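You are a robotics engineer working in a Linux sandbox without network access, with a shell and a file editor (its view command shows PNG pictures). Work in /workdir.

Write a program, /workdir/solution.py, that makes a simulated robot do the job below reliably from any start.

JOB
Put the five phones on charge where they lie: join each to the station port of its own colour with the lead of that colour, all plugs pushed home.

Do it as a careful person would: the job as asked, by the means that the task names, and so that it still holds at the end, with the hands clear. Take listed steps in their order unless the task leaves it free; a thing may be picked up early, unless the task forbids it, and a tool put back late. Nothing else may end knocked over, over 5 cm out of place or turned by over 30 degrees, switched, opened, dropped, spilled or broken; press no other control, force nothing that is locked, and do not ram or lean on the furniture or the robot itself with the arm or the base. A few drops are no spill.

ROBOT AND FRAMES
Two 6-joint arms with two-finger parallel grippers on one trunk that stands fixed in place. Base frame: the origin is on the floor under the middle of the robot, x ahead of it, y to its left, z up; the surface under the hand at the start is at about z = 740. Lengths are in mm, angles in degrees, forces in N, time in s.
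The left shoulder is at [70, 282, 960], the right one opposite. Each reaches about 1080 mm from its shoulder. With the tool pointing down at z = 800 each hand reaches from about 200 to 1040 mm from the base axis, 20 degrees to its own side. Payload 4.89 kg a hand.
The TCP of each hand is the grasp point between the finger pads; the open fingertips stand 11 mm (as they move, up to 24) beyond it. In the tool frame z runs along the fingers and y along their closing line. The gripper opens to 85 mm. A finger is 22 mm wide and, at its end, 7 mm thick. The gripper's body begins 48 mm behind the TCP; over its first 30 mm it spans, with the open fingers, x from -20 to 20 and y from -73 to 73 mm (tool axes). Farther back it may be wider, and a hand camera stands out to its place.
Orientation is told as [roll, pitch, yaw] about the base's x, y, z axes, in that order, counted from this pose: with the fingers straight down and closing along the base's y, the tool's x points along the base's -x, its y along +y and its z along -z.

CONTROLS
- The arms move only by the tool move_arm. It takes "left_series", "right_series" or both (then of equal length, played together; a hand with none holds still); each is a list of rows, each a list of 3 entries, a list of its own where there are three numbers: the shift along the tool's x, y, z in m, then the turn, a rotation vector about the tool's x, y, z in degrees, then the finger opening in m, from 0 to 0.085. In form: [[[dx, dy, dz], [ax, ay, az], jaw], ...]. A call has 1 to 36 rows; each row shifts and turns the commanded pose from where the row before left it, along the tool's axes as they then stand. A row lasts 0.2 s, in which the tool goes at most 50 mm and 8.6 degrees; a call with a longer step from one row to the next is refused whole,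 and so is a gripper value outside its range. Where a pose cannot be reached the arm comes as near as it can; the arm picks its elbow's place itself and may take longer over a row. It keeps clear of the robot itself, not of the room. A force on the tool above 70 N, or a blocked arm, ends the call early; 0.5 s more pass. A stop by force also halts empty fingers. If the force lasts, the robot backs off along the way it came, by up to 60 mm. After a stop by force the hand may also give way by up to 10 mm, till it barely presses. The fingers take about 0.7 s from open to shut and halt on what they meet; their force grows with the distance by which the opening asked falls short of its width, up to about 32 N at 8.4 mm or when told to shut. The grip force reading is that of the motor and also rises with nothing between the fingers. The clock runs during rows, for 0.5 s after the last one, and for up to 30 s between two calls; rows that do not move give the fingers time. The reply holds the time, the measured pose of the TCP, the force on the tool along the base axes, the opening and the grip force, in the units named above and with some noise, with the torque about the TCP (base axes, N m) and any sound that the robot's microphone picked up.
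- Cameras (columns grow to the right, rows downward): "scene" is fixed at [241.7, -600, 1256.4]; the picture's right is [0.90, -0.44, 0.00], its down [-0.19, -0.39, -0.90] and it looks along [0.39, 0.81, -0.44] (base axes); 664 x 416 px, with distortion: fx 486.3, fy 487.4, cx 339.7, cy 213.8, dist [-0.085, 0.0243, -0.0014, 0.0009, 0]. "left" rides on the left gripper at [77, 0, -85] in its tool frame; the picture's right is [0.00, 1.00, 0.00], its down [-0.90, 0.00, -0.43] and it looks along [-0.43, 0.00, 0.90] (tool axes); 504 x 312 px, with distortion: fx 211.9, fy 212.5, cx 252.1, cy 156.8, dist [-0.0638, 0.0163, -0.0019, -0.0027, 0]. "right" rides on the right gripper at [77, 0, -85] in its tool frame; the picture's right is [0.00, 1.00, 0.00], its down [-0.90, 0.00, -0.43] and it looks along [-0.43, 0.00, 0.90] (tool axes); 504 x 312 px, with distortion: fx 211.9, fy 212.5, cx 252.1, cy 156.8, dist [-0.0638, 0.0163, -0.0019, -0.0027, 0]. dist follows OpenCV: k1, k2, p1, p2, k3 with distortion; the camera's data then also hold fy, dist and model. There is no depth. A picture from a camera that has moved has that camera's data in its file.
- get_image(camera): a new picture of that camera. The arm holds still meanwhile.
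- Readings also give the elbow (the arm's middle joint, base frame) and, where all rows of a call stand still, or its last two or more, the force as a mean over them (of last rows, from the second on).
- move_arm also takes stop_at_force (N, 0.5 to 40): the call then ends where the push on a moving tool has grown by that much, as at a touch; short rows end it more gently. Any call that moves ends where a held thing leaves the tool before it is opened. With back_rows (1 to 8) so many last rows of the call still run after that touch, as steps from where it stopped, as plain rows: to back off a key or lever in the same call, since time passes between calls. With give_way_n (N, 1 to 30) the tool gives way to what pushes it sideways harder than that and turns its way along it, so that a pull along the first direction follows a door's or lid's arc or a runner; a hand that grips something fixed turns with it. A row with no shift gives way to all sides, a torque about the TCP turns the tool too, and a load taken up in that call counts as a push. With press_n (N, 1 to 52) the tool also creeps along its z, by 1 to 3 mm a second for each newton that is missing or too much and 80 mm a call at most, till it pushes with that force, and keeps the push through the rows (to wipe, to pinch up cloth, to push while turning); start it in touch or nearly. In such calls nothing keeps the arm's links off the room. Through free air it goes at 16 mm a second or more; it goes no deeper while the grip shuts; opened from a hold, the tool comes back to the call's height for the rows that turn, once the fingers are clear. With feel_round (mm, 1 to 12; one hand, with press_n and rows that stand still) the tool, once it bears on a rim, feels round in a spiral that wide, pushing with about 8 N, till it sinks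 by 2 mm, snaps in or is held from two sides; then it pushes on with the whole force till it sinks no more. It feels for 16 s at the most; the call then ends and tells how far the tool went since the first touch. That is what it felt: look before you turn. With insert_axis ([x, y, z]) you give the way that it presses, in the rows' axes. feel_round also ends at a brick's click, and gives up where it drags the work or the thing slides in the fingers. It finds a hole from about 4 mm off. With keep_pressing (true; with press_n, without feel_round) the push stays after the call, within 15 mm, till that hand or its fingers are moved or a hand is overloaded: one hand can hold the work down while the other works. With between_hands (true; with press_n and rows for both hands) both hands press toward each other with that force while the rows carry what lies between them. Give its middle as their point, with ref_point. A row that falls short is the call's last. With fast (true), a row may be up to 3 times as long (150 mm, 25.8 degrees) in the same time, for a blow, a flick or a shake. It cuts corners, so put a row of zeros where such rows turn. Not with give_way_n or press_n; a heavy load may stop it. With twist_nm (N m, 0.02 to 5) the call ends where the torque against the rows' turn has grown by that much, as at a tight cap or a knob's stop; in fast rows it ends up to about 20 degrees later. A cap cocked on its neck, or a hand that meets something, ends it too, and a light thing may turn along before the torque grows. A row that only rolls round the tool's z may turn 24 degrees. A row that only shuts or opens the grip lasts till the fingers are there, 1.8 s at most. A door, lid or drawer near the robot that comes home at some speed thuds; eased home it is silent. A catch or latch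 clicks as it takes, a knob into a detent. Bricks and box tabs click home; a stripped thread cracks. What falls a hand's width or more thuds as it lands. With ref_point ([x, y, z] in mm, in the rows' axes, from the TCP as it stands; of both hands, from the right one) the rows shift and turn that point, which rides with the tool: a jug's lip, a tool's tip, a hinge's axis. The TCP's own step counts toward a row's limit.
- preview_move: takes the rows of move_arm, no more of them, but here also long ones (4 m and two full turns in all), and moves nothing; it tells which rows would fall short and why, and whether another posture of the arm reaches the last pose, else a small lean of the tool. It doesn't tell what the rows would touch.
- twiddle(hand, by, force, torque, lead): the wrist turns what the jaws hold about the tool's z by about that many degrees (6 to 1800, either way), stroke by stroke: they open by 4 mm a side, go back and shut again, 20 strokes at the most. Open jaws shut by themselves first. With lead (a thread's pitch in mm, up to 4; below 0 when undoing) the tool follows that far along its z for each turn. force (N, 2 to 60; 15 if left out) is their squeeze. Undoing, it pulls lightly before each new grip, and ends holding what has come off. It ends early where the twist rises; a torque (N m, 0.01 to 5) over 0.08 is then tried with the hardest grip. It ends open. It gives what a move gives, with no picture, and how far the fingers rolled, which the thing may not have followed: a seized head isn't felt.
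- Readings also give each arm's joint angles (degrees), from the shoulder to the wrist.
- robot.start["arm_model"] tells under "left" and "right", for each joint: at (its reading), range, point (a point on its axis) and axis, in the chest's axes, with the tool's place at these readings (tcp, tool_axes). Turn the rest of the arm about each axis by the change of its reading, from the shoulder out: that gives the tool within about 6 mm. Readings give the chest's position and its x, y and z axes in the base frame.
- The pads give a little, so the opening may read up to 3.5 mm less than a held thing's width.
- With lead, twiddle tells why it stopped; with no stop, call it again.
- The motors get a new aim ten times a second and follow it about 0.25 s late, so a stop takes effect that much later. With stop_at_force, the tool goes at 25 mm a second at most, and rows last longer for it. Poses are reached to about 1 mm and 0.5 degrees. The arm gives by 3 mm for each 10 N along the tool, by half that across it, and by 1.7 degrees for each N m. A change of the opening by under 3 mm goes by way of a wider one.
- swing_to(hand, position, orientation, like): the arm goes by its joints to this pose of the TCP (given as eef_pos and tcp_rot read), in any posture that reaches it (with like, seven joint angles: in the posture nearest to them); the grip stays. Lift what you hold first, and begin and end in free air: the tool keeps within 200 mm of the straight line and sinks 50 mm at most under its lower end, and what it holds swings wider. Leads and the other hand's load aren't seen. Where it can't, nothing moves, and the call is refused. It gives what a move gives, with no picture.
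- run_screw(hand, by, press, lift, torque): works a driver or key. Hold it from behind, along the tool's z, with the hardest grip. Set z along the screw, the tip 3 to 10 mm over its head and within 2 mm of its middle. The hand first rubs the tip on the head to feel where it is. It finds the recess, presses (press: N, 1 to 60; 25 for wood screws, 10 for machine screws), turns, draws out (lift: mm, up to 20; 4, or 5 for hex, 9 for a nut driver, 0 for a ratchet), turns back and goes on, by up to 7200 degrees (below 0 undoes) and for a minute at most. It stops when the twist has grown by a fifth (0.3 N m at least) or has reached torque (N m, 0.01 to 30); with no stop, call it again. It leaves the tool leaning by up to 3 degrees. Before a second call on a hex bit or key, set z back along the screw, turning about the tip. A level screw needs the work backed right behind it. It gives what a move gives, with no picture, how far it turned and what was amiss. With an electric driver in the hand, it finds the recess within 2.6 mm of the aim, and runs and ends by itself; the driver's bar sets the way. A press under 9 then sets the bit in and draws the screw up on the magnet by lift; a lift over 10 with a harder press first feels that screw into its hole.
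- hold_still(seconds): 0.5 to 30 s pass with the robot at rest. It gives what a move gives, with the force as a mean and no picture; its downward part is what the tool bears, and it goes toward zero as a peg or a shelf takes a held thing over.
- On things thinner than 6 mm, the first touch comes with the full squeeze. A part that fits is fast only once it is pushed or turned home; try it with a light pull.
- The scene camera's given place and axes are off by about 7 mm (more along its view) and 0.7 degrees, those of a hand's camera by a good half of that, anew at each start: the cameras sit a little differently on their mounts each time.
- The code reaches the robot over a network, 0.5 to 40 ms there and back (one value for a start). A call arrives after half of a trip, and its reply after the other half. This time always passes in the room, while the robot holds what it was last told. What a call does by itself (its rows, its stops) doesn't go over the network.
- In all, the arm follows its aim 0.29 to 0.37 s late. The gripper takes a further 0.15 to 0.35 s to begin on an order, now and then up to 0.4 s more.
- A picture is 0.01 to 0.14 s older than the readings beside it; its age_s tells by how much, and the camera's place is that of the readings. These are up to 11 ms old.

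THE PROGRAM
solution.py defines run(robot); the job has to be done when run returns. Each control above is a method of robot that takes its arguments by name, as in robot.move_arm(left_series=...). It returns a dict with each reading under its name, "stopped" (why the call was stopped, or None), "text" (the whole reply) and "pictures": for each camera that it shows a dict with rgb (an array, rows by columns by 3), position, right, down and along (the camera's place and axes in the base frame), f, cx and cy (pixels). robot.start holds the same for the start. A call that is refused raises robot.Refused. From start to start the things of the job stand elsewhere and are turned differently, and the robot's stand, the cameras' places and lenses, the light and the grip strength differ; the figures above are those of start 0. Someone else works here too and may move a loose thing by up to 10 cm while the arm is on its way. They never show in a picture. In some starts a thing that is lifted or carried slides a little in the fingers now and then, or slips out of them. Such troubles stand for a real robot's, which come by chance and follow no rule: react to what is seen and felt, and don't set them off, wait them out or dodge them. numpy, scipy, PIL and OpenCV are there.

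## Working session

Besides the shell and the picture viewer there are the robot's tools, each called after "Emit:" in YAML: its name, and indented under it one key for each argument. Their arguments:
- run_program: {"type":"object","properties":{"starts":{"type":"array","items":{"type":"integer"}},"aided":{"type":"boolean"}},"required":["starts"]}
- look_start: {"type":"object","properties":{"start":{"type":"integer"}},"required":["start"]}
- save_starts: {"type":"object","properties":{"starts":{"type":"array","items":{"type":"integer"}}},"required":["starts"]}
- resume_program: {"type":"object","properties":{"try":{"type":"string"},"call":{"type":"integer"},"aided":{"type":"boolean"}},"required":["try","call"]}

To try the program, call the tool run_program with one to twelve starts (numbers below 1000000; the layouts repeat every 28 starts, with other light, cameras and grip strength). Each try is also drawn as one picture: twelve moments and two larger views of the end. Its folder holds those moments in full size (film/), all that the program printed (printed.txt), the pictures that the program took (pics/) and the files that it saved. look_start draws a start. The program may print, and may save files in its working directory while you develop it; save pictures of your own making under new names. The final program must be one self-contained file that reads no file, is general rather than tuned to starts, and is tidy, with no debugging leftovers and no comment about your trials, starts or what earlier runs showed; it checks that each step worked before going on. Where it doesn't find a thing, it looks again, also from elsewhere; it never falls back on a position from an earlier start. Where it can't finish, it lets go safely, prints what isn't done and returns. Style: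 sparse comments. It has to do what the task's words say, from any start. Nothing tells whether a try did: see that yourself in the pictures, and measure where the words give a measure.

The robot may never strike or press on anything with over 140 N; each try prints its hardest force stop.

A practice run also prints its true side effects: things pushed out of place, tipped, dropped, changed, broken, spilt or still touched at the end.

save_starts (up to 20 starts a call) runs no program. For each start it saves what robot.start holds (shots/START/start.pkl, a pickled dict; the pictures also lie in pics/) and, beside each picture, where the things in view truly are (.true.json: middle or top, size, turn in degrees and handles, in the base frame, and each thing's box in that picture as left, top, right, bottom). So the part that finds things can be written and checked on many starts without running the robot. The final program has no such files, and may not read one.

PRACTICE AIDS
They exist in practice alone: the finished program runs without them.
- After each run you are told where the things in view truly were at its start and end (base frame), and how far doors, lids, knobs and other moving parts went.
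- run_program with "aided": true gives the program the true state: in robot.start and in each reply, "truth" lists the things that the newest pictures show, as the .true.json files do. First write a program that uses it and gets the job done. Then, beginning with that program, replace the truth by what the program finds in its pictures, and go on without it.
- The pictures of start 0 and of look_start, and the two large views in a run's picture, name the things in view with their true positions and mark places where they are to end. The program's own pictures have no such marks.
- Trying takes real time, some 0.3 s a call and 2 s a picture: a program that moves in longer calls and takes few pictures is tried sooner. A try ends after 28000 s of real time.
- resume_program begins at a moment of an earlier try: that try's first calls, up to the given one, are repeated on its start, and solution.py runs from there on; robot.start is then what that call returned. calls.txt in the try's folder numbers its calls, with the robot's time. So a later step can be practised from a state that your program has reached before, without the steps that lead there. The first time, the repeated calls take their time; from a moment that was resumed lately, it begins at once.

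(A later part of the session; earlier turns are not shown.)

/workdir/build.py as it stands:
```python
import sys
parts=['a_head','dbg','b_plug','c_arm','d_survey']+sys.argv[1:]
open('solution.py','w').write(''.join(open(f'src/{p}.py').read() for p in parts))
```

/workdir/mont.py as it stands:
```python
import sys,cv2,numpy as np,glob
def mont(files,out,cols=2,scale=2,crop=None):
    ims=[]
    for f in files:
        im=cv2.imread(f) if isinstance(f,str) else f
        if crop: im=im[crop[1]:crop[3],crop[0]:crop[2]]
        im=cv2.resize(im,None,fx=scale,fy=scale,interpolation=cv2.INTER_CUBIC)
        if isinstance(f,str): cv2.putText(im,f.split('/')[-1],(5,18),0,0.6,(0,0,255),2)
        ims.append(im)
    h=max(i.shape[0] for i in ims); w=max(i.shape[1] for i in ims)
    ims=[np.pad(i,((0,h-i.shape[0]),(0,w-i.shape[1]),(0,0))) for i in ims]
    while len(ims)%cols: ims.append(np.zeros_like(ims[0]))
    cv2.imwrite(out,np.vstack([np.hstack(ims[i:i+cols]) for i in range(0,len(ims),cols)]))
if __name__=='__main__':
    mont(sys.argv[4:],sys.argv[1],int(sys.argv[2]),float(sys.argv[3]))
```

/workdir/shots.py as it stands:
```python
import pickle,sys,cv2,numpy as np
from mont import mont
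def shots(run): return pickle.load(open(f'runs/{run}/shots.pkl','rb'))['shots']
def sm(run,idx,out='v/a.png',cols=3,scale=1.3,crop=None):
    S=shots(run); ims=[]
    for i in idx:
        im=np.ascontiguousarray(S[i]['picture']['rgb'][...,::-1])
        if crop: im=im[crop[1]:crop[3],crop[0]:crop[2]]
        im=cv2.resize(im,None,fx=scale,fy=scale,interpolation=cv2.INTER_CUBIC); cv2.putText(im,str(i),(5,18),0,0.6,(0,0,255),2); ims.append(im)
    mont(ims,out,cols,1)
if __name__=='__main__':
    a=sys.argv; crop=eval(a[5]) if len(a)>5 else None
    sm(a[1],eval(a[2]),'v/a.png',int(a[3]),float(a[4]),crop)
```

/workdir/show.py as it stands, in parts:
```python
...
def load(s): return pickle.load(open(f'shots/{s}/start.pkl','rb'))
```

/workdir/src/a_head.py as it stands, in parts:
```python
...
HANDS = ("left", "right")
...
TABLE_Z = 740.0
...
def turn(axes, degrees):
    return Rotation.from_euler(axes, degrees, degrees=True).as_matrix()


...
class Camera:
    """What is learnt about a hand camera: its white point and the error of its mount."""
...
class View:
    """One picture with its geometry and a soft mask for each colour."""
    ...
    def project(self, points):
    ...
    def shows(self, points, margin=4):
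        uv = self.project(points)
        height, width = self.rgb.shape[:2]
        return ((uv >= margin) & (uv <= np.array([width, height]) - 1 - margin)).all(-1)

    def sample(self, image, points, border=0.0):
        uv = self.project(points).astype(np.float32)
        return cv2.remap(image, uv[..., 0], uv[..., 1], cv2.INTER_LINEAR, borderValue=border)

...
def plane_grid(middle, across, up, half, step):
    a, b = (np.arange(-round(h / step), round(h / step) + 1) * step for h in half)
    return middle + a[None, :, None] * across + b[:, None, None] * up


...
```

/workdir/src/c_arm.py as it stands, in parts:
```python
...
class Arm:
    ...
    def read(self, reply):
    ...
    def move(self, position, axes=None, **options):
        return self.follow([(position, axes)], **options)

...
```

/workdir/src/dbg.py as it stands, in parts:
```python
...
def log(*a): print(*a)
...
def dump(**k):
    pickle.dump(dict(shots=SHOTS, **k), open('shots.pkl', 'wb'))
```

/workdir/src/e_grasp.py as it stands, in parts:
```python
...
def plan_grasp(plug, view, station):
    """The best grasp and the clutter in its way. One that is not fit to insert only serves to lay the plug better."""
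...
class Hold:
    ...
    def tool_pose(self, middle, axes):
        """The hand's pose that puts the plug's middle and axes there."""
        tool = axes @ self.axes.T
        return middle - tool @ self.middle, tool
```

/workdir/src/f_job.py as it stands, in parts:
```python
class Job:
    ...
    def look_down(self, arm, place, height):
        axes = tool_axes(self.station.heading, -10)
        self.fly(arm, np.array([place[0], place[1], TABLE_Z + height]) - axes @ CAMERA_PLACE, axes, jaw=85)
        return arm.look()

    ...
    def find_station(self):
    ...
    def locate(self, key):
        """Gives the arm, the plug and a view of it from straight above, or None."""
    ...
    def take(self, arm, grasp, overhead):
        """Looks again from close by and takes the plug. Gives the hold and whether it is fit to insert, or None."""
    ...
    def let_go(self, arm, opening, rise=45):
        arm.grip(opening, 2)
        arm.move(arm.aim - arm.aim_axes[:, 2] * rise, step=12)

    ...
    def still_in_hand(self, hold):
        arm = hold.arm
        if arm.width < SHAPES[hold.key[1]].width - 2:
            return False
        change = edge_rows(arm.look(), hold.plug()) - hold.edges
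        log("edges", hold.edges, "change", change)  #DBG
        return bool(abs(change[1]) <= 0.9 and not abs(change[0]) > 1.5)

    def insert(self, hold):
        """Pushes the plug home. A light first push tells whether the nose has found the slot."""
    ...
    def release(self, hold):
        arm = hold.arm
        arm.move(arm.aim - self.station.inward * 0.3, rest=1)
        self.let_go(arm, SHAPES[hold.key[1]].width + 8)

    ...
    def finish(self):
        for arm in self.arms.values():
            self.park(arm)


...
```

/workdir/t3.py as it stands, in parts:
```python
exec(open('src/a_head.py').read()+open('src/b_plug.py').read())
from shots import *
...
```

```bash
cd /workdir; cat runs/009_start3/printed.txt | cut -c1-200 | tail -n +301 | grep -v "^plugs" | grep -E "===|---|heard|grasp|gripped|in hand|edges|close|shot|stopped|Not" | cut -c1-170
```

```text
  l 8 rows {'press_n': 15} -> [794.5 105.4 829.3] [0.1, -3.5, 0.1] F[-9.31  1.5   1.68] w12.2 t278.2  heard: snap
---  ('green', 'small') seated
===  ('yellow', 'wide') 0 t 285
  shot 52 left
grasp <yellow wide [790.9  -5.7 744.2] h-33.5 p0.0 r0.0 m0.012> (10, 8.0, 4.5, False, True) 0.0
  shot 53 left
close <yellow wide [792.   -6.2 744.2] h-34.8 p0.0 r0.0 m0.027> <yellow wide [790.8  -5.4 746.4] h-34.3 p-6.3 r2.3 m0.015>
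gripped 16.1 short -0.2
---  ('yellow', 'wide') again
===  ('yellow', 'wide') 1 t 302
  shot 54 left
grasp <yellow wide [740.1  91.5 744.2] h-4.9 p0.0 r0.0 m0.012> (10, 8.0, 4.5, False, True) 0.0
  shot 55 left
close <yellow wide [741.3  91.2 744.2] h-5.0 p0.0 r0.0 m0.018> <yellow wide [740.   91.3 746. ] h-4.9 p-5.3 r-1.3 m0.013>
gripped 16.3 short 0.1
---  ('yellow', 'wide') again
===  ('yellow', 'wide') 2 t 321
  shot 56 left
grasp <yellow wide [753.9 137.7 744.2] h6.4 p0.0 r0.0 m0.009> (15, 8.0, 2.5, False, True) 1.5
  shot 57 left
close <yellow wide [755.7 138.4 744.2] h7.2 p0.0 r0.0 m0.217> <yellow wide [753.8 138.  746.6] h6.0 p-8.2 r2.6 m0.116>
gripped 16.6 short 0.1
  l 3 rows {'stop_at_force': 3} -> [712.  171.4 766.7] [0.2, -15.0, -0.2] F[ 0.7 -1.1  0.7] w16.6 t335.3 stopped in row 3 (left hand): the force on the tool changed by as
---  ('yellow', 'wide') again
===  ('yellow', 'wide') 3 t 338
  shot 58 left
  shot 59 left
grasp <yellow wide [771.  202.8 744.2] h-32.1 p0.0 r0.0 m0.071> (30, 2, 2.5, False, False) 0.0
  shot 60 left
close <yellow wide [773.7 201.3 744.2] h-32.7 p0.0 r0.0 m0.068> <yellow wide [771.3 202.5 745. ] h-32.1 p1.7 r-2.2 m0.087>
gripped 12.7 short 0.6
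---  ('yellow', 'wide') again
===  ('yellow', 'wide') 4 t 361
  shot 61 left
grasp <yellow wide [722.8 192.7 744.2] h-9.2 p0.0 r0.0 m0.070> (10, 8.0, 4.5, False, True) 0.0
  shot 62 left
close <yellow wide [724.7 192.5 744.2] h-8.6 p0.0 r0.0 m0.075> <yellow wide [723.2 192.6 745.1] h-8.5 p2.5 r-3.0 m0.080>
gripped 12.2 short 0.4
---  ('yellow', 'wide') again
===  ('yellow', 'wide') 5 t 381
  shot 63 left
grasp <yellow wide [732.4 224.4 744.2] h-1.4 p0.0 r0.0 m0.067> (10, 8.0, 4.5, False, True) 0.0
  shot 64 left
close <yellow wide [734.2 224.5 744.2] h-1.0 p0.0 r0.0 m0.075> <yellow wide [732.7 224.4 744.8] h-0.7 p2.8 r-2.5 m0.081>
gripped 12.9 short -0.1
  l 2 rows {'stop_at_force': 3} -> [716.3 192.  766.1] [0.1, -9.9, -0.1] F[-0.3  0.2  0.7] w12.9 t395.3 stopped in row 2 (left hand): the force on the tool changed by as 
---  ('yellow', 'wide') again
===  ('yellow', 'wide') 6 t 398
  shot 65 left
grasp <yellow wide [724.1 194.4 744.2] h-8.2 p0.0 r0.0 m0.064> (10, 8.0, 4.5, False, True) 0.0
  shot 66 left
close <yellow wide [725.9 194.3 744.2] h-7.8 p0.0 r0.0 m0.072> <yellow wide [724.5 194.3 745. ] h-8.0 p1.9 r-2.4 m0.080>
gripped 12.7 short 0.6
---  ('yellow', 'wide') again
===  ('yellow', 'wide') 7 t 415
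  shot 67 left
grasp <yellow wide [734.9 226.4 744.2] h-1.1 p0.0 r0.0 m0.068> (10, 8.0, 4.5, False, True) 0.0
  shot 68 left
close <yellow wide [736.4 226.5 744.2] h-0.9 p0.0 r0.0 m0.072> <yellow wide [735.2 226.3 744.8] h-0.6 p2.1 r-2.6 m0.080>
gripped 12.6 short -0.0
  l 2 rows {'stop_at_force': 3} -> [716.  195.4 766.2] [0.2, -10.2, -0.2] F[ 1.3  0.2 -0.2] w12.5 t429.7 stopped in row 2 (left hand): the force on the tool changed by as
---  ('yellow', 'wide') again
===  ('blue', 'wide') 0 t 433
  shot 69 right
grasp <blue wide [ 765.1 -199.7  744.2] h5.8 p0.0 r0.0 m0.008> (10, 8.0, 4.5, False, True) 0.0
  shot 70 right
close <blue wide [ 765.9 -199.7  744.2] h6.0 p0.0 r0.0 m0.018> <blue wide [ 765.2 -199.8  744.9] h5.9 p2.1 r-0.0 m0.013>
gripped 16.5 short -0.5
  shot 71 right
in hand [ 0.62  1.07 -0.  ] 0.03602123966088035 [-0.1 -0.1]
  shot 72 right
edges [-0.1 -0.1] change [1.6 0.2]
---  ('blue', 'wide') again
===  ('blue', 'wide') 1 t 458
  shot 73 right
grasp <blue wide [ 731.3 -239.1  744.2] h-10.1 p0.0 r0.0 m0.009> (10, 8.0, 4.5, False, True) 0.0
  shot 74 right
close <blue wide [ 731.7 -239.1  744.2] h-10.3 p0.0 r0.0 m0.015> <blue wide [ 731.3 -239.   744.7] h-10.1 p-3.3 r0.8 m0.011>
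gripped 16.5 short 0.2
---  ('blue', 'wide') again
===  ('blue', 'wide') 2 t 475
  shot 75 right
grasp <blue wide [ 730.3 -273.3  744.2] h-16.7 p0.0 r0.0 m0.010> (10, 8.0, 4.5, False, True) 0.0
  shot 76 right
close <blue wide [ 730.7 -273.3  744.2] h-17.0 p0.0 r0.0 m0.013> <blue wide [ 730.3 -273.2  744.7] h-16.9 p-1.4 r-0.4 m0.013>
gripped 16.3 short 0.6
  shot 77 right
in hand [ 1.3  0.9 -0. ] 0.0692313691000649 [nan 0.4]
  shot 78 right
edges [nan 0.4] change [ nan -0.5]
  r 8 rows {'press_n': 15} -> [ 796.1 -203.8  795. ] [-0.2, -9.5, -0.1] F[-9.24 -0.61  0.82] w16.3 t496.4  heard: snap
---  ('blue', 'wide') seated
===  ('blue', 'small') 0 t 503
  shot 79 right
  shot 80 right
grasp <blue small [ 759.8 -146.5  744.2] h8.2 p0.0 r0.0 m0.027> (0, 22.0, 4.5, False, False) 0.0
  shot 81 right
close <blue small [ 759.7 -146.6  744.2] h8.1 p0.0 r0.0 m0.014> <blue small [ 759.8 -146.6  744. ] h8.0 p-0.4 r-1.1 m0.019>
  r 4 rows {'stop_at_force': 4} -> [ 739.  -148.6  768. ] [0.2, -0.3, 8.3] F[0.7 0.2 2.5] w21.1 t514.6 stopped in row 4 (right hand): the force on the tool changed by as 
  r 3 rows  -> [ 738.4 -149.1  770.1] [0.1, -0.5, 8.3] F[0.4  0.08 4.11] w2.8 t517.3  heard: thud
gripped 2.8 short 5.3
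  r 7 rows  -> [ 705.7 -179.7  782.1] [-0.2, -0.5, 0.0] F[2.6 2.6 2.7] w2.8 t519.4  heard: pop
  r 3 rows {'stop_at_force': 3} -> [ 704.1 -180.9  770.3] [-0.3, -0.3, 0.0] F[0.8 0.9 0.5] w2.8 t520.8  heard: pop
---  ('blue', 'small') again
===  ('blue', 'small') 1 t 524
  shot 82 right
  shot 83 right
  shot 84 right
grasp <blue small [ 763.4 -143.8  744.2] h15.3 p0.0 r0.0 m0.010> (4, 3.5, 4.5, False, True) 0.0
  shot 85 right
close <blue small [ 762.9 -143.3  744.2] h15.2 p0.0 r0.0 m0.016> <blue small [ 763.3 -143.4  743.7] h15.3 p-1.4 r1.7 m0.022>
gripped 12.4 short 0.2
  shot 86 right
in hand [0.41 0.95 0.  ] 0.04708198909302462 [nan 0.7]
  shot 87 right
edges [0.7 0.7] change [nan 0.2]
  r 8 rows {'press_n': 15} -> [792.7 -18.  830.2] [-0.1, -3.6, 0.1] F[-10.44  -1.35   2.1 ] w12.4 t552.0  heard: snap
---  ('blue', 'small') seated
===  ('red', 'wide') 0 t 558
  shot 88 left
grasp <red wide [772.2 306.3 744.2] h31.7 p0.0 r0.0 m0.013> (10, 8.0, 4.5, False, True) 0.0
  shot 89 left
close <red wide [772.7 306.2 744.2] h31.2 p0.0 r0.0 m0.010> <red wide [772.2 306.1 744.7] h31.5 p-2.0 r-0.6 m0.014>
gripped 16.6 short -0.4
  shot 90 left
in hand [-0.07  0.62  0.  ] 0.028749201196372202 [0.3 0. ]
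  shot 91 left
edges [0.3 0. ] change [0.5 0.5]
  l 8 rows {'press_n': 15} -> [796.9 167.5 793.6] [0.2, -9.7, -0.1] F[-8.79  1.1   1.12] w16.6 t590.0  heard: snap
---  ('red', 'wide') seated
===  ('red', 'small') 0 t 597
  shot 92 left
  shot 93 left
grasp <red small [731.4 322.8 744.2] h55.1 p0.0 r0.0 m0.012> (4, 3.5, 4.5, False, True) 0.0
  shot 94 left
close <red small [731.7 323.1 744.2] h54.9 p0.0 r0.0 m0.010> <red small [731.5 322.8 744.7] h55.1 p-0.7 r-0.0 m0.012>
gripped 12.7 short -0.4
  shot 95 left
in hand [0.18 0.73 0.  ] 0.014397163964066 [0.9 0.4]
  shot 96 left
edges [0.9 0.4] change [-0.9 -0.3]
  l 8 rows {'press_n': 15} -> [794.8 353.6 829.4] [0.0, -3.4, 0.0] F[-9.6   0.41  1.18] w12.6 t623.8  heard: snap
---  ('red', 'small') seated
Not plugged in: wide yellow plug
```

View /workdir/runs/009_start3/film.png

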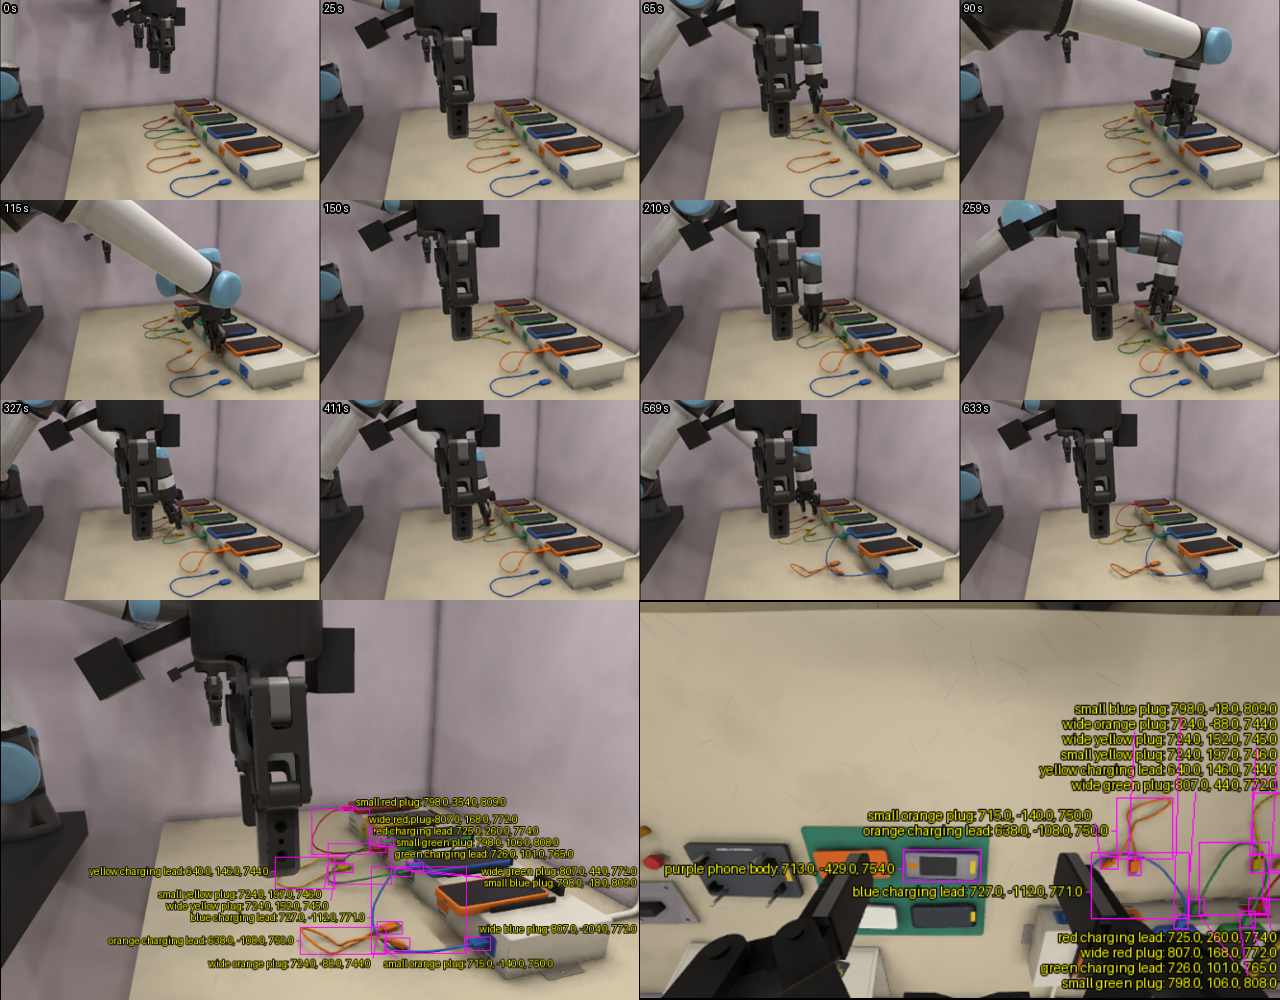

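```bash
cd /workdir; python3 shots.py 009_start3 "[31,32,33,38,39,40,42,45,48]" 3 1.2
```

```text
(no output)
```

View /workdir/v/a.png

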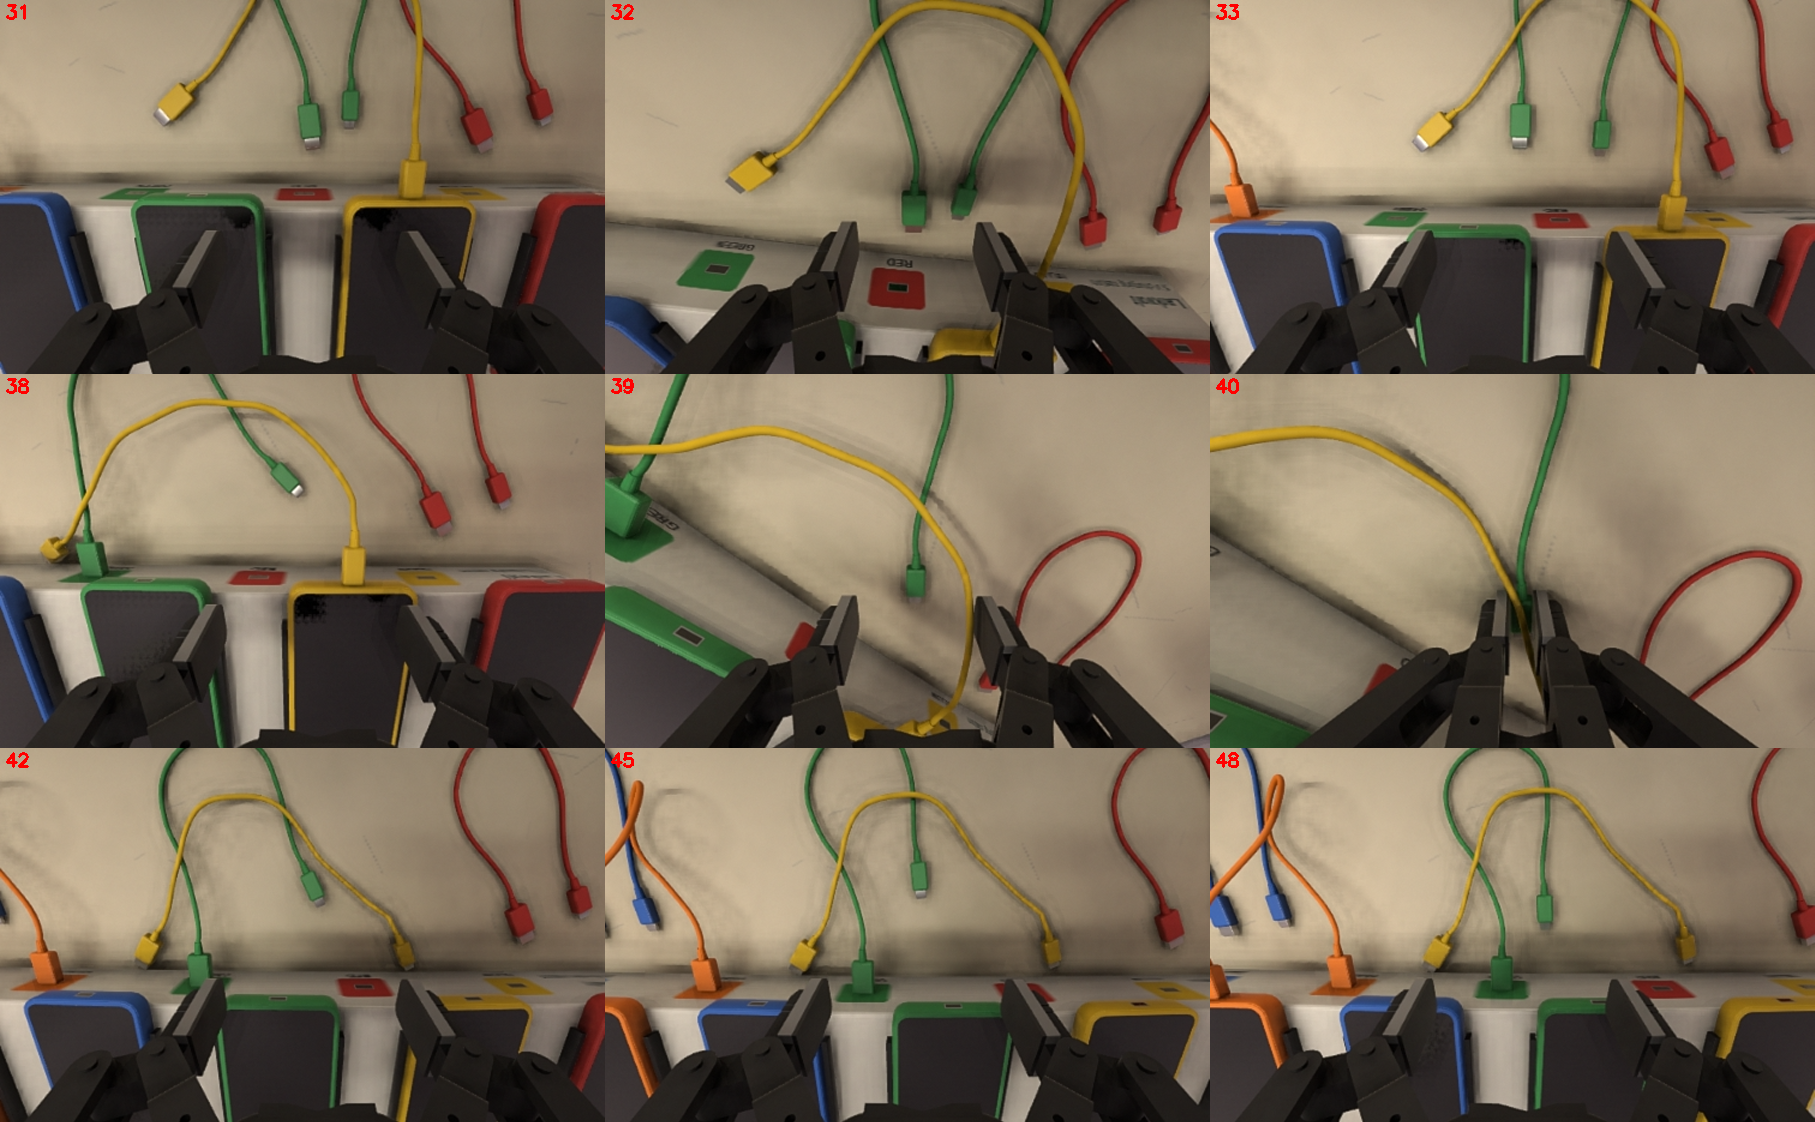

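```bash
cd /workdir; python3 shots.py 009_start3 "[52,54,56,58,69,75,80,81,83]" 3 1.2
```

```text
(no output)
```

View /workdir/v/a.png

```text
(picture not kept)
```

```bash
cd /workdir; cat show.py; ls shots/3; ls shots/3/pics; cat shots/3/pics/*scene.true.json | head -c 3000; ls v
```

```text
import pickle,sys,cv2,numpy as np
def load(s): return pickle.load(open(f'shots/{s}/start.pkl','rb'))
pics
start.pkl
000_left.json
000_left.png
000_left.true.json
000_right.json
000_right.png
000_right.true.json
000_scene.json
000_scene.png
000_scene.true.json
{"time_s": 0.0, "things": [{"name": "red charging lead", "centre": [686.0, 284.0, 742.0], "corners": [[755.0, 295.0, 744.0], [738.0, 346.0, 744.0], [635.0, 284.0, 742.0], [654.0, 239.0, 742.0]], "top_z": 744.0, "box": [296, 246, 350, 268]}, {"name": "small red plug", "centre": [753.0, 355.0, 744.0], "size": [13.0, 9.0, 38.0], "yaw": -59.0, "tilt": 90, "foot_top_z": [740.0, 749.0], "box": [335, 242, 348, 248]}, {"name": "wide red plug", "centre": [772.0, 306.0, 744.0], "size": [16.0, 9.0, 44.0], "yaw": -59.0, "tilt": 90, "foot_top_z": [740.0, 749.0], "box": [349, 247, 364, 255]}, {"name": "green charging lead", "centre": [675.0, 178.0, 742.0], "corners": [[749.0, 169.0, 744.0], [739.0, 203.0, 744.0], [625.0, 193.0, 742.0], [635.0, 143.0, 742.0]], "top_z": 744.0, "box": [299, 268, 365, 289]}, {"name": "small green plug", "centre": [757.0, 203.0, 744.0], "size": [13.0, 9.0, 38.0], "yaw": -91.0, "tilt": 90, "foot_top_z": [740.0, 749.0], "box": [354, 265, 373, 271]}, {"name": "wide green plug", "centre": [770.0, 172.0, 744.0], "size": [16.0, 9.0, 44.0], "yaw": -83.0, "tilt": 90, "foot_top_z": [740.0, 749.0], "box": [365, 269, 385, 277]}, {"name": "yellow charging lead", "centre": [692.0, 75.0, 742.0], "corners": [[768.0, 89.0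, 744.0], [653.0, 106.0, 742.0], [646.0, 49.0, 742.0], [755.0, 37.0, 744.0]], "top_z": 744.0, "box": [319, 289, 392, 311]}, {"name": "small yellow plug", "centre": [786.0, 86.0, 744.0], "size": [13.0, 9.0, 38.0], "yaw": -100.0, "tilt": 90, "foot_top_z": [740.0, 749.0], "box": [388, 286, 409, 292]}, {"name": "wide yellow plug", "centre": [776.0, 33.0, 744.0], "size": [16.0, 9.0, 44.0], "yaw": -100.0, "tilt": 90, "foot_top_z": [740.0, 749.0], "box": [391, 298, 417, 306]}, {"name": "orange charging lead", "centre": [637.0, -55.0, 742.0], "corners": [[709.0, -73.0, 744.0], [705.0, -19.0, 744.0], [590.0, -38.0, 742.0], [601.0, -95.0, 742.0]], "top_z": 744.0, "box": [304, 320, 391, 359]}, {"name": "small orange plug", "centre": [723.0, -16.0, 744.0], "size": [13.0, 9.0, 38.0], "yaw": -82.0, "tilt": 90, "foot_top_z": [740.0, 749.0], "box": [376, 314, 397, 323]}, {"name": "wide orange plug", "centre": [730.0, -69.0, 744.0], "size": [16.0, 9.0, 44.0], "yaw": -82.0, "tilt": 90, "foot_top_z": [740.0, 749.0], "box": [390, 328, 416, 340]}, {"name": "blue charging lead", "centre": [674.0, -183.0, 742.0], "corners": [[745.0, -203.0, 744.0], [743.0, -149.0, 744.0], [627.0, -159.0, 742.0], [638.0, -218.0, 742.0]], "top_z": 744.0, "box": [353, 359, 453, 410]}, {"name": "small blue plug", "centre": [760.0, -147.0, 744.0], "size": [13.0, 9.0, 38.0], "yaw": -84.0, "tilt": 90, "foot_top_z": [740.0, 749.0], "box": [432, 352, 456, 364]}, {"name": "wide blue plug", "centre": [766.0, -201.0, 744.0], "size": [16.0, 9.0, 44.0], "yaw": -84.0, "tilt": 90, "foot_top_z": [740.0, 749.0], "box": [451, 372, 483, 387]}, {"name": "red cased phone", "centre": [888.0, 354.0, 809.0], "size": [76.0, 155.0, 14.0], "yaw": -90.0, "tilt": 0, "foot_top_z": [802.0, 816.0], "boa.png
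b.png
c.png
```

```bash
cd /workdir; cat > /tmp/t1.py <<'E'
import sys; sys.path.insert(0,'/workdir')
import json, numpy as np, cv2
from show import load
exec(open('src/a_head.py').read())
s=load(3)
for side in HANDS:
    print(side, [(j.get('at'), j.get('range')) for j in s['arm_model'][side]['joints']] if 'joints' in s['arm_model'][side] else s['arm_model'][side])
for k in range(28):
    T={}
    for cam in ('scene','left','right'):
        for t in json.load(open(f'shots/{k}/pics/000_{cam}.true.json'))['things']: T[t['name']]=t
    ph=sorted([(t['centre'][1],t['centre'][0],n.split()[0]) for n,t in T.items() if 'cased phone' in n])
    ld=sorted([(t['centre'][1],n.split()[0]) for n,t in T.items() if 'charging lead' in n])
    print(k,[(c,int(x),int(y)) for y,x,c in ph],[(c,int(y)) for y,c in ld])
print(sorted(T))
ims=[]
for k in (0,3,11,27):
    s=load(k); cam=Camera(); cam.white=np.ones(3)
    g=plane_grid(np.array([650.,100,740]),np.array([0,-1.,0]),np.array([-1.,0,0]),(800,450),2.0)
    out=np.zeros(g.shape,np.float32)
    for c in ('scene','left','right'):
        v=View(s['pictures'][c],cam); im=v.sample(v.rgb,g); ok=v.shows(g)
        if c=='scene': out[ok]=im[ok]
        else:
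            uv=v.project(g); ok&=uv[...,1]<170; out[ok]=im[ok]
    out=np.ascontiguousarray(out.astype(np.uint8)[...,::-1])
    for x in range(200,1101,100):
        r=int((1100-x)/2); cv2.line(out,(0,r),(10,r),(0,0,255)); cv2.putText(out,str(x),(12,r+4),0,0.4,(0,0,255))
    for y in range(-700,901,100):
        c=int((900-y)/2); cv2.putText(out,str(y),(c-10,440),0,0.35,(0,0,255)); cv2.line(out,(c,444),(c,450),(0,0,255))
    ims.append(out)
from mont import mont
mont(ims,'v/a.png',2,1.1)
E
python3 /tmp/t1.py
```

```text
left {'at': [-13.75, 11.33, 0.0, 85.86, 97.18, 90.0, -13.76], 'range': [[-170.0, 170.0], [-95.0, 112.0], [0.0, 0.0], [2.0, 164.0], [-66.0, 273.0], [-170.0, 170.0], [-175.0, 175.0]], 'point': [[60.0, 420.0, 0.0], [92.8, 286.0, 0.0], [92.8, 286.0, 0.0], [142.8, 433.0, 416.7], [520.5, 525.5, 367.7], [550.7, 402.1, 367.7], [647.9, 425.9, 267.7]], 'axis': [[0.0, 0.0, -1.0], [-0.2377, 0.9714, 0.0], [0.0, 0.0, 0.0], [-0.2377, 0.9714, 0.0], [0.2377, -0.9714, 0.0], [0.9714, 0.2377, -0.0001], [0.0001, 0.0001, 1.0]], 'slides': [False, False, False, False, False, False, False], 'tcp': [647.8, 425.9, 125.6], 'tool_axes': [[-1.0, 0.0002, 0.0001], [0.0002, 1.0, -0.0001], [-0.0001, -0.0001, -1.0]]}
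right {'at': [10.78, 10.83, 0.0, 89.94, 100.78, 90.0, 10.79], 'range': [[-170.0, 170.0], [-95.0, 112.0], [0.0, 0.0], [2.0, 164.0], [-66.0, 273.0], [-170.0, 170.0], [-175.0, 175.0]], 'point': [[60.0, -420.0, 0.0], [34.2, -284.4, 0.0], [34.2, -284.4, 0.0], [137.2, -398.2, 417.4], [515.5, -326.2, 344.1], [491.7, -201.4, 344.1], [590.0, -182.7, 244.1]], 'axis': [[0.0, 0.0, 1.0], [-0.187, 0.9824, 0.0], [0.0, 0.0, 0.0], [-0.187, 0.9824, 0.0], [0.187, -0.9824, 0.0], [-0.9824, -0.187, 0.0], [-0.0001, 0.0, -1.0]], 'slides': [False, False, False, False, False, False, False], 'tcp': [589.9, -182.7, 102.1], 'tool_axes': [[-1.0, 0.0002, 0.0001], [0.0002, 1.0, 0.0], [-0.0001, 0.0, -1.0]]}
0 [('red', 788, 354)] [('blue', -114), ('orange', -16), ('yellow', 25), ('green', 170), ('red', 271)]
1 [('orange', 887, -142)] [('blue', -143), ('orange', 6), ('yellow', 126), ('green', 217), ('red', 344)]
2 [('orange', 887, -92)] [('blue', -83), ('orange', -24), ('yellow', 111), ('green', 261), ('red', 427)]
3 [('red', 888, 354)] [('blue', -183), ('orange', -55), ('yellow', 75), ('green', 178), ('red', 284)]
4 [('red', 938, 454)] [('blue', -87), ('orange', 44), ('yellow', 150), ('green', 264), ('red', 441)]
5 [('orange', 837, -142)] [('blue', -193), ('orange', -8), ('yellow', 62), ('green', 168), ('red', 292)]
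6 [('orange', 837, -92)] [('blue', -139), ('orange', 8), ('yellow', 172), ('green', 268), ('red', 368)]
7 [('orange', 837, -142)] [('blue', -84), ('orange', 14), ('yellow', 78), ('green', 162), ('red', 362)]
8 [('yellow', 788, 280)] [('blue', -106), ('orange', -62), ('yellow', 140), ('green', 273), ('red', 325)]
9 [('red', 838, 354)] [('blue', -35), ('orange', 96), ('yellow', 146), ('green', 163), ('red', 326)]
10 [('red', 838, 354)] [('blue', -211), ('orange', -7), ('yellow', 167), ('green', 236), ('red', 291)]
11 [] [('blue', -175), ('orange', -7), ('yellow', 41), ('green', 212), ('red', 309)]
12 [] [('blue', -36), ('orange', 53), ('yellow', 153), ('green', 203), ('red', 377)]
13 [('orange', 887, -42)] [('blue', -124), ('orange', -1), ('yellow', 190), ('green', 306), ('red', 439)]
14 [('red', 887, 354)] [('blue', -160), ('orange', 42), ('yellow', 184), ('green', 217), ('red', 403)]
15 [('yellow', 787, 280)] [('blue', -106), ('orange', 35), ('yellow', 125), ('green', 205), ('red', 422)]
16 [('red', 837, 404)] [('blue', -145), ('orange', 30), ('yellow', 153), ('green', 237), ('red', 367)]
17 [('red', 938, 404)] [('blue', -25), ('orange', 75), ('yellow', 126), ('green', 277), ('red', 376)]
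18 [] [('blue', -83), ('orange', 45), ('yellow', 129), ('green', 232), ('red', 430)]
19 [('orange', 887, -142)] [('blue', -138), ('orange', 28), ('yellow', 32), ('green', 164), ('red', 297)]
20 [('orange', 887, -142)] [('blue', -186), ('orange', -58), ('yellow', 50), ('green', 149), ('red', 326)]
21 [('orange', 937, -142)] [('blue', -157), ('orange', -49), ('yellow', 120), ('green', 176), ('red', 385)]
22 [] [('blue', -35), ('orange', 64), ('yellow', 203), ('green', 314), ('red', 454)]
23 [('orange', 887, -42)] [('blue', -74), ('orange', 102), ('yellow', 138), ('green', 274), ('red', 455)]
24 [('orange', 837, -42)] [('blue', -56), ('orange', -9), ('yellow', 124), ('green', 296), ('red', 421)]
25 [('red', 938, 404)] [('blue', -130), ('orange', 23), ('yellow', 75), ('green', 197), ('red', 360)]
26 [('yellow', 888, 230)] [('blue', -132), ('orange', -33), ('yellow', 54), ('green', 149), ('red', 329)]
27 [] [('blue', -161), ('orange', 56), ('yellow', 238), ('green', 247), ('red', 390)]
['blue charging lead', 'green charging lead', 'orange charging lead', 'purple phone body', 'red charging lead', 'small blue plug', 'small green plug', 'small orange plug', 'small red plug', 'small yellow plug', 'wide blue plug', 'wide green plug', 'wide orange plug', 'wide red plug', 'wide yellow plug', 'yellow charging lead']
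```

View /workdir/v/a.png

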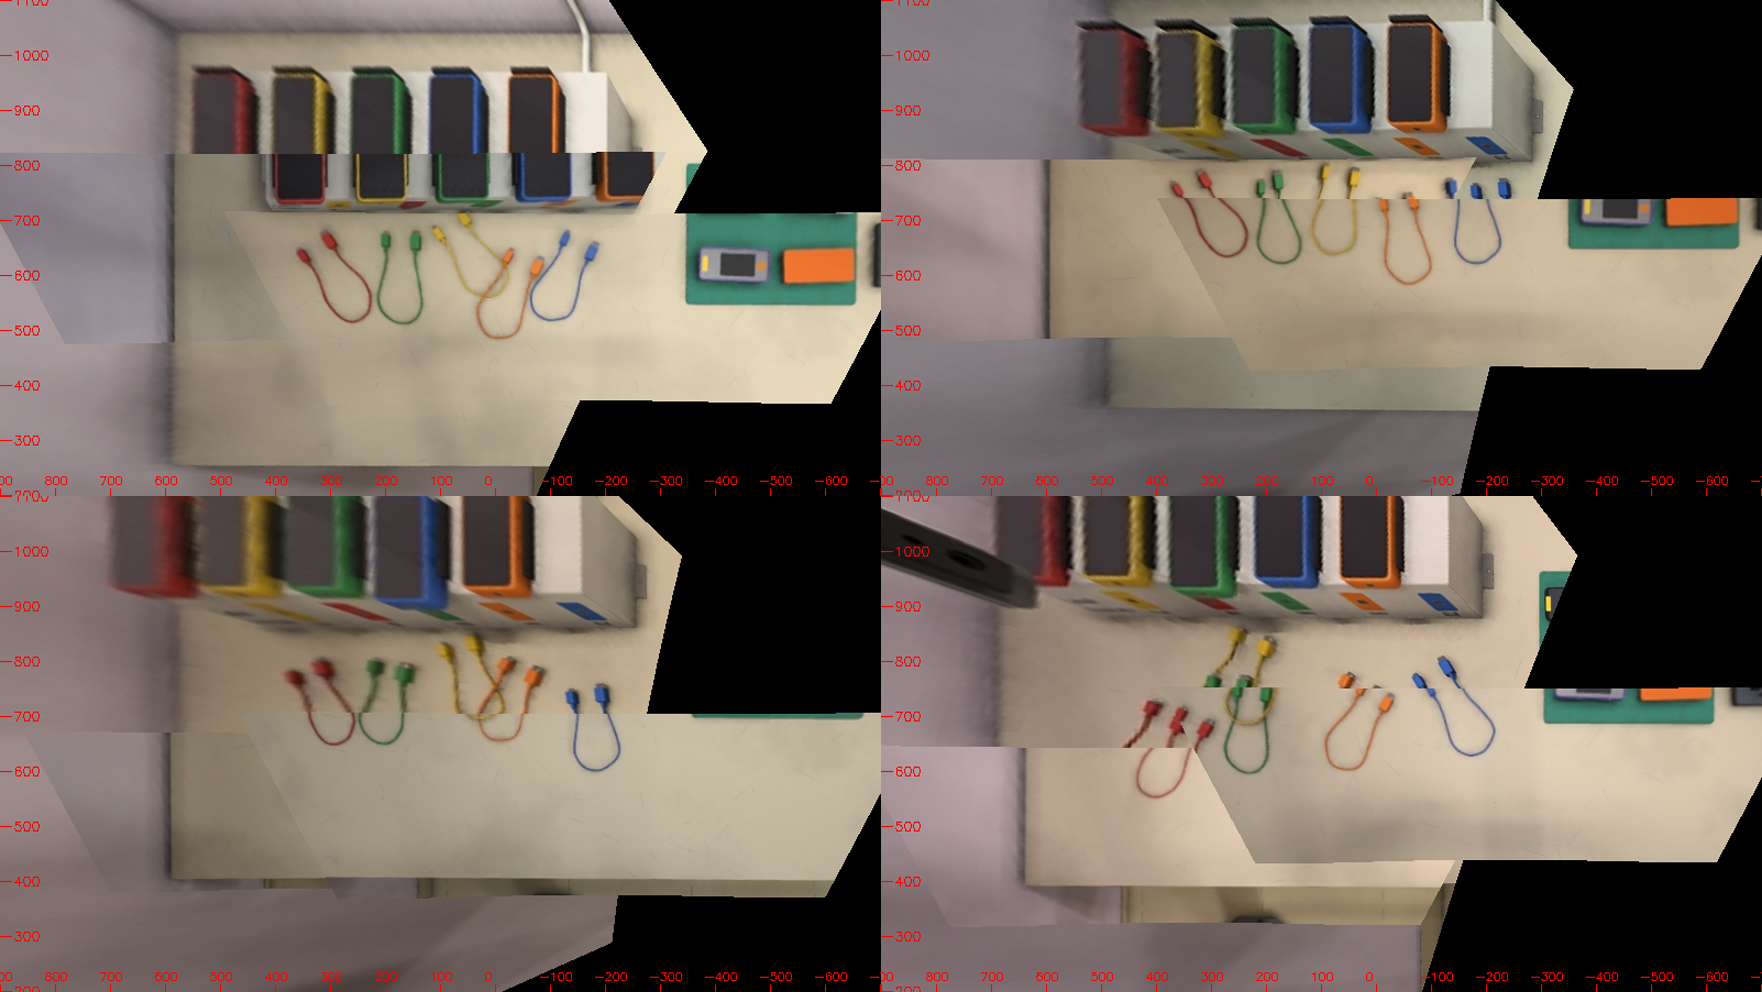

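```bash
cd /workdir; cp src/f_job.py src/old_job.py; cat > src/x3.py <<'E'

def scene(robot, name):
    p = robot.get_image(camera="scene")["pictures"]["scene"]
    cv2.imwrite(name + ".png", np.asarray(p["rgb"])[..., ::-1])
    pickle.dump(p, open(name + ".pkl", "wb"))

def run(robot):
    job = Job(robot)
    t0 = time.time()
    try:
        job.find_station()
        st = job.station
        for colour, T, slant in (("blue", (450, -330), 90), ("orange", (520, 20), -20)):
            key = (colour, "wide")
            arm, plug, view = job.locate(key)
            grasp, clutter = plan_grasp(plug, view, st)
            hold, sound = job.take(arm, grasp, view)
            p = hold.plug().middle
            arm.move(arm.aim + [-30, 0, 120], step=25, rest=1); scene(robot, colour + "1")
            arm.move(arm.aim + [-20, 0, 240], step=25, rest=1); scene(robot, colour + "2")
            job.still_in_hand(hold)
            ax = turn("z", slant)
            def pose(s, h):
                return hold.tool_pose(np.array([T[0], T[1], TABLE_Z + h]) + ax[:, 0] * s, ax)
            arm.move(*pose(50, 360), step=25, rest=1); scene(robot, colour + "3"); scene(robot, colour + "4")
            arm.move(*pose(60, 290), step=20, rest=1); scene(robot, colour + "5")
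            arm.move(*pose(120, 230), step=20, rest=1); scene(robot, colour + "6")
            arm.move(*pose(200, 140), step=20, rest=1); scene(robot, colour + "7")
            arm.move(*pose(280, 40), step=20, rest=1); scene(robot, colour + "8")
            job.still_in_hand(hold)
            if colour == "blue":
                arm.move(*pose(300, 4.5), step=10, stop_at_force=3)
                job.let_go(arm, 26)
            else:
                arm.move(*hold.tool_pose(st.slots[key] - st.inward * (22 + 6), st.axes), step=10, rest=1)
                job.insert(hold); job.release(hold); st.seated.add(key)
            job.look_down(arm, np.array([T[0], T[1], 0]) + ax[:, 0] * 130, 330)
            log("real", time.time() - t0)
        job.finish()
    finally:
        dump()
E
python3 build.py e_grasp old_job x3
```

```text
(no output)
```

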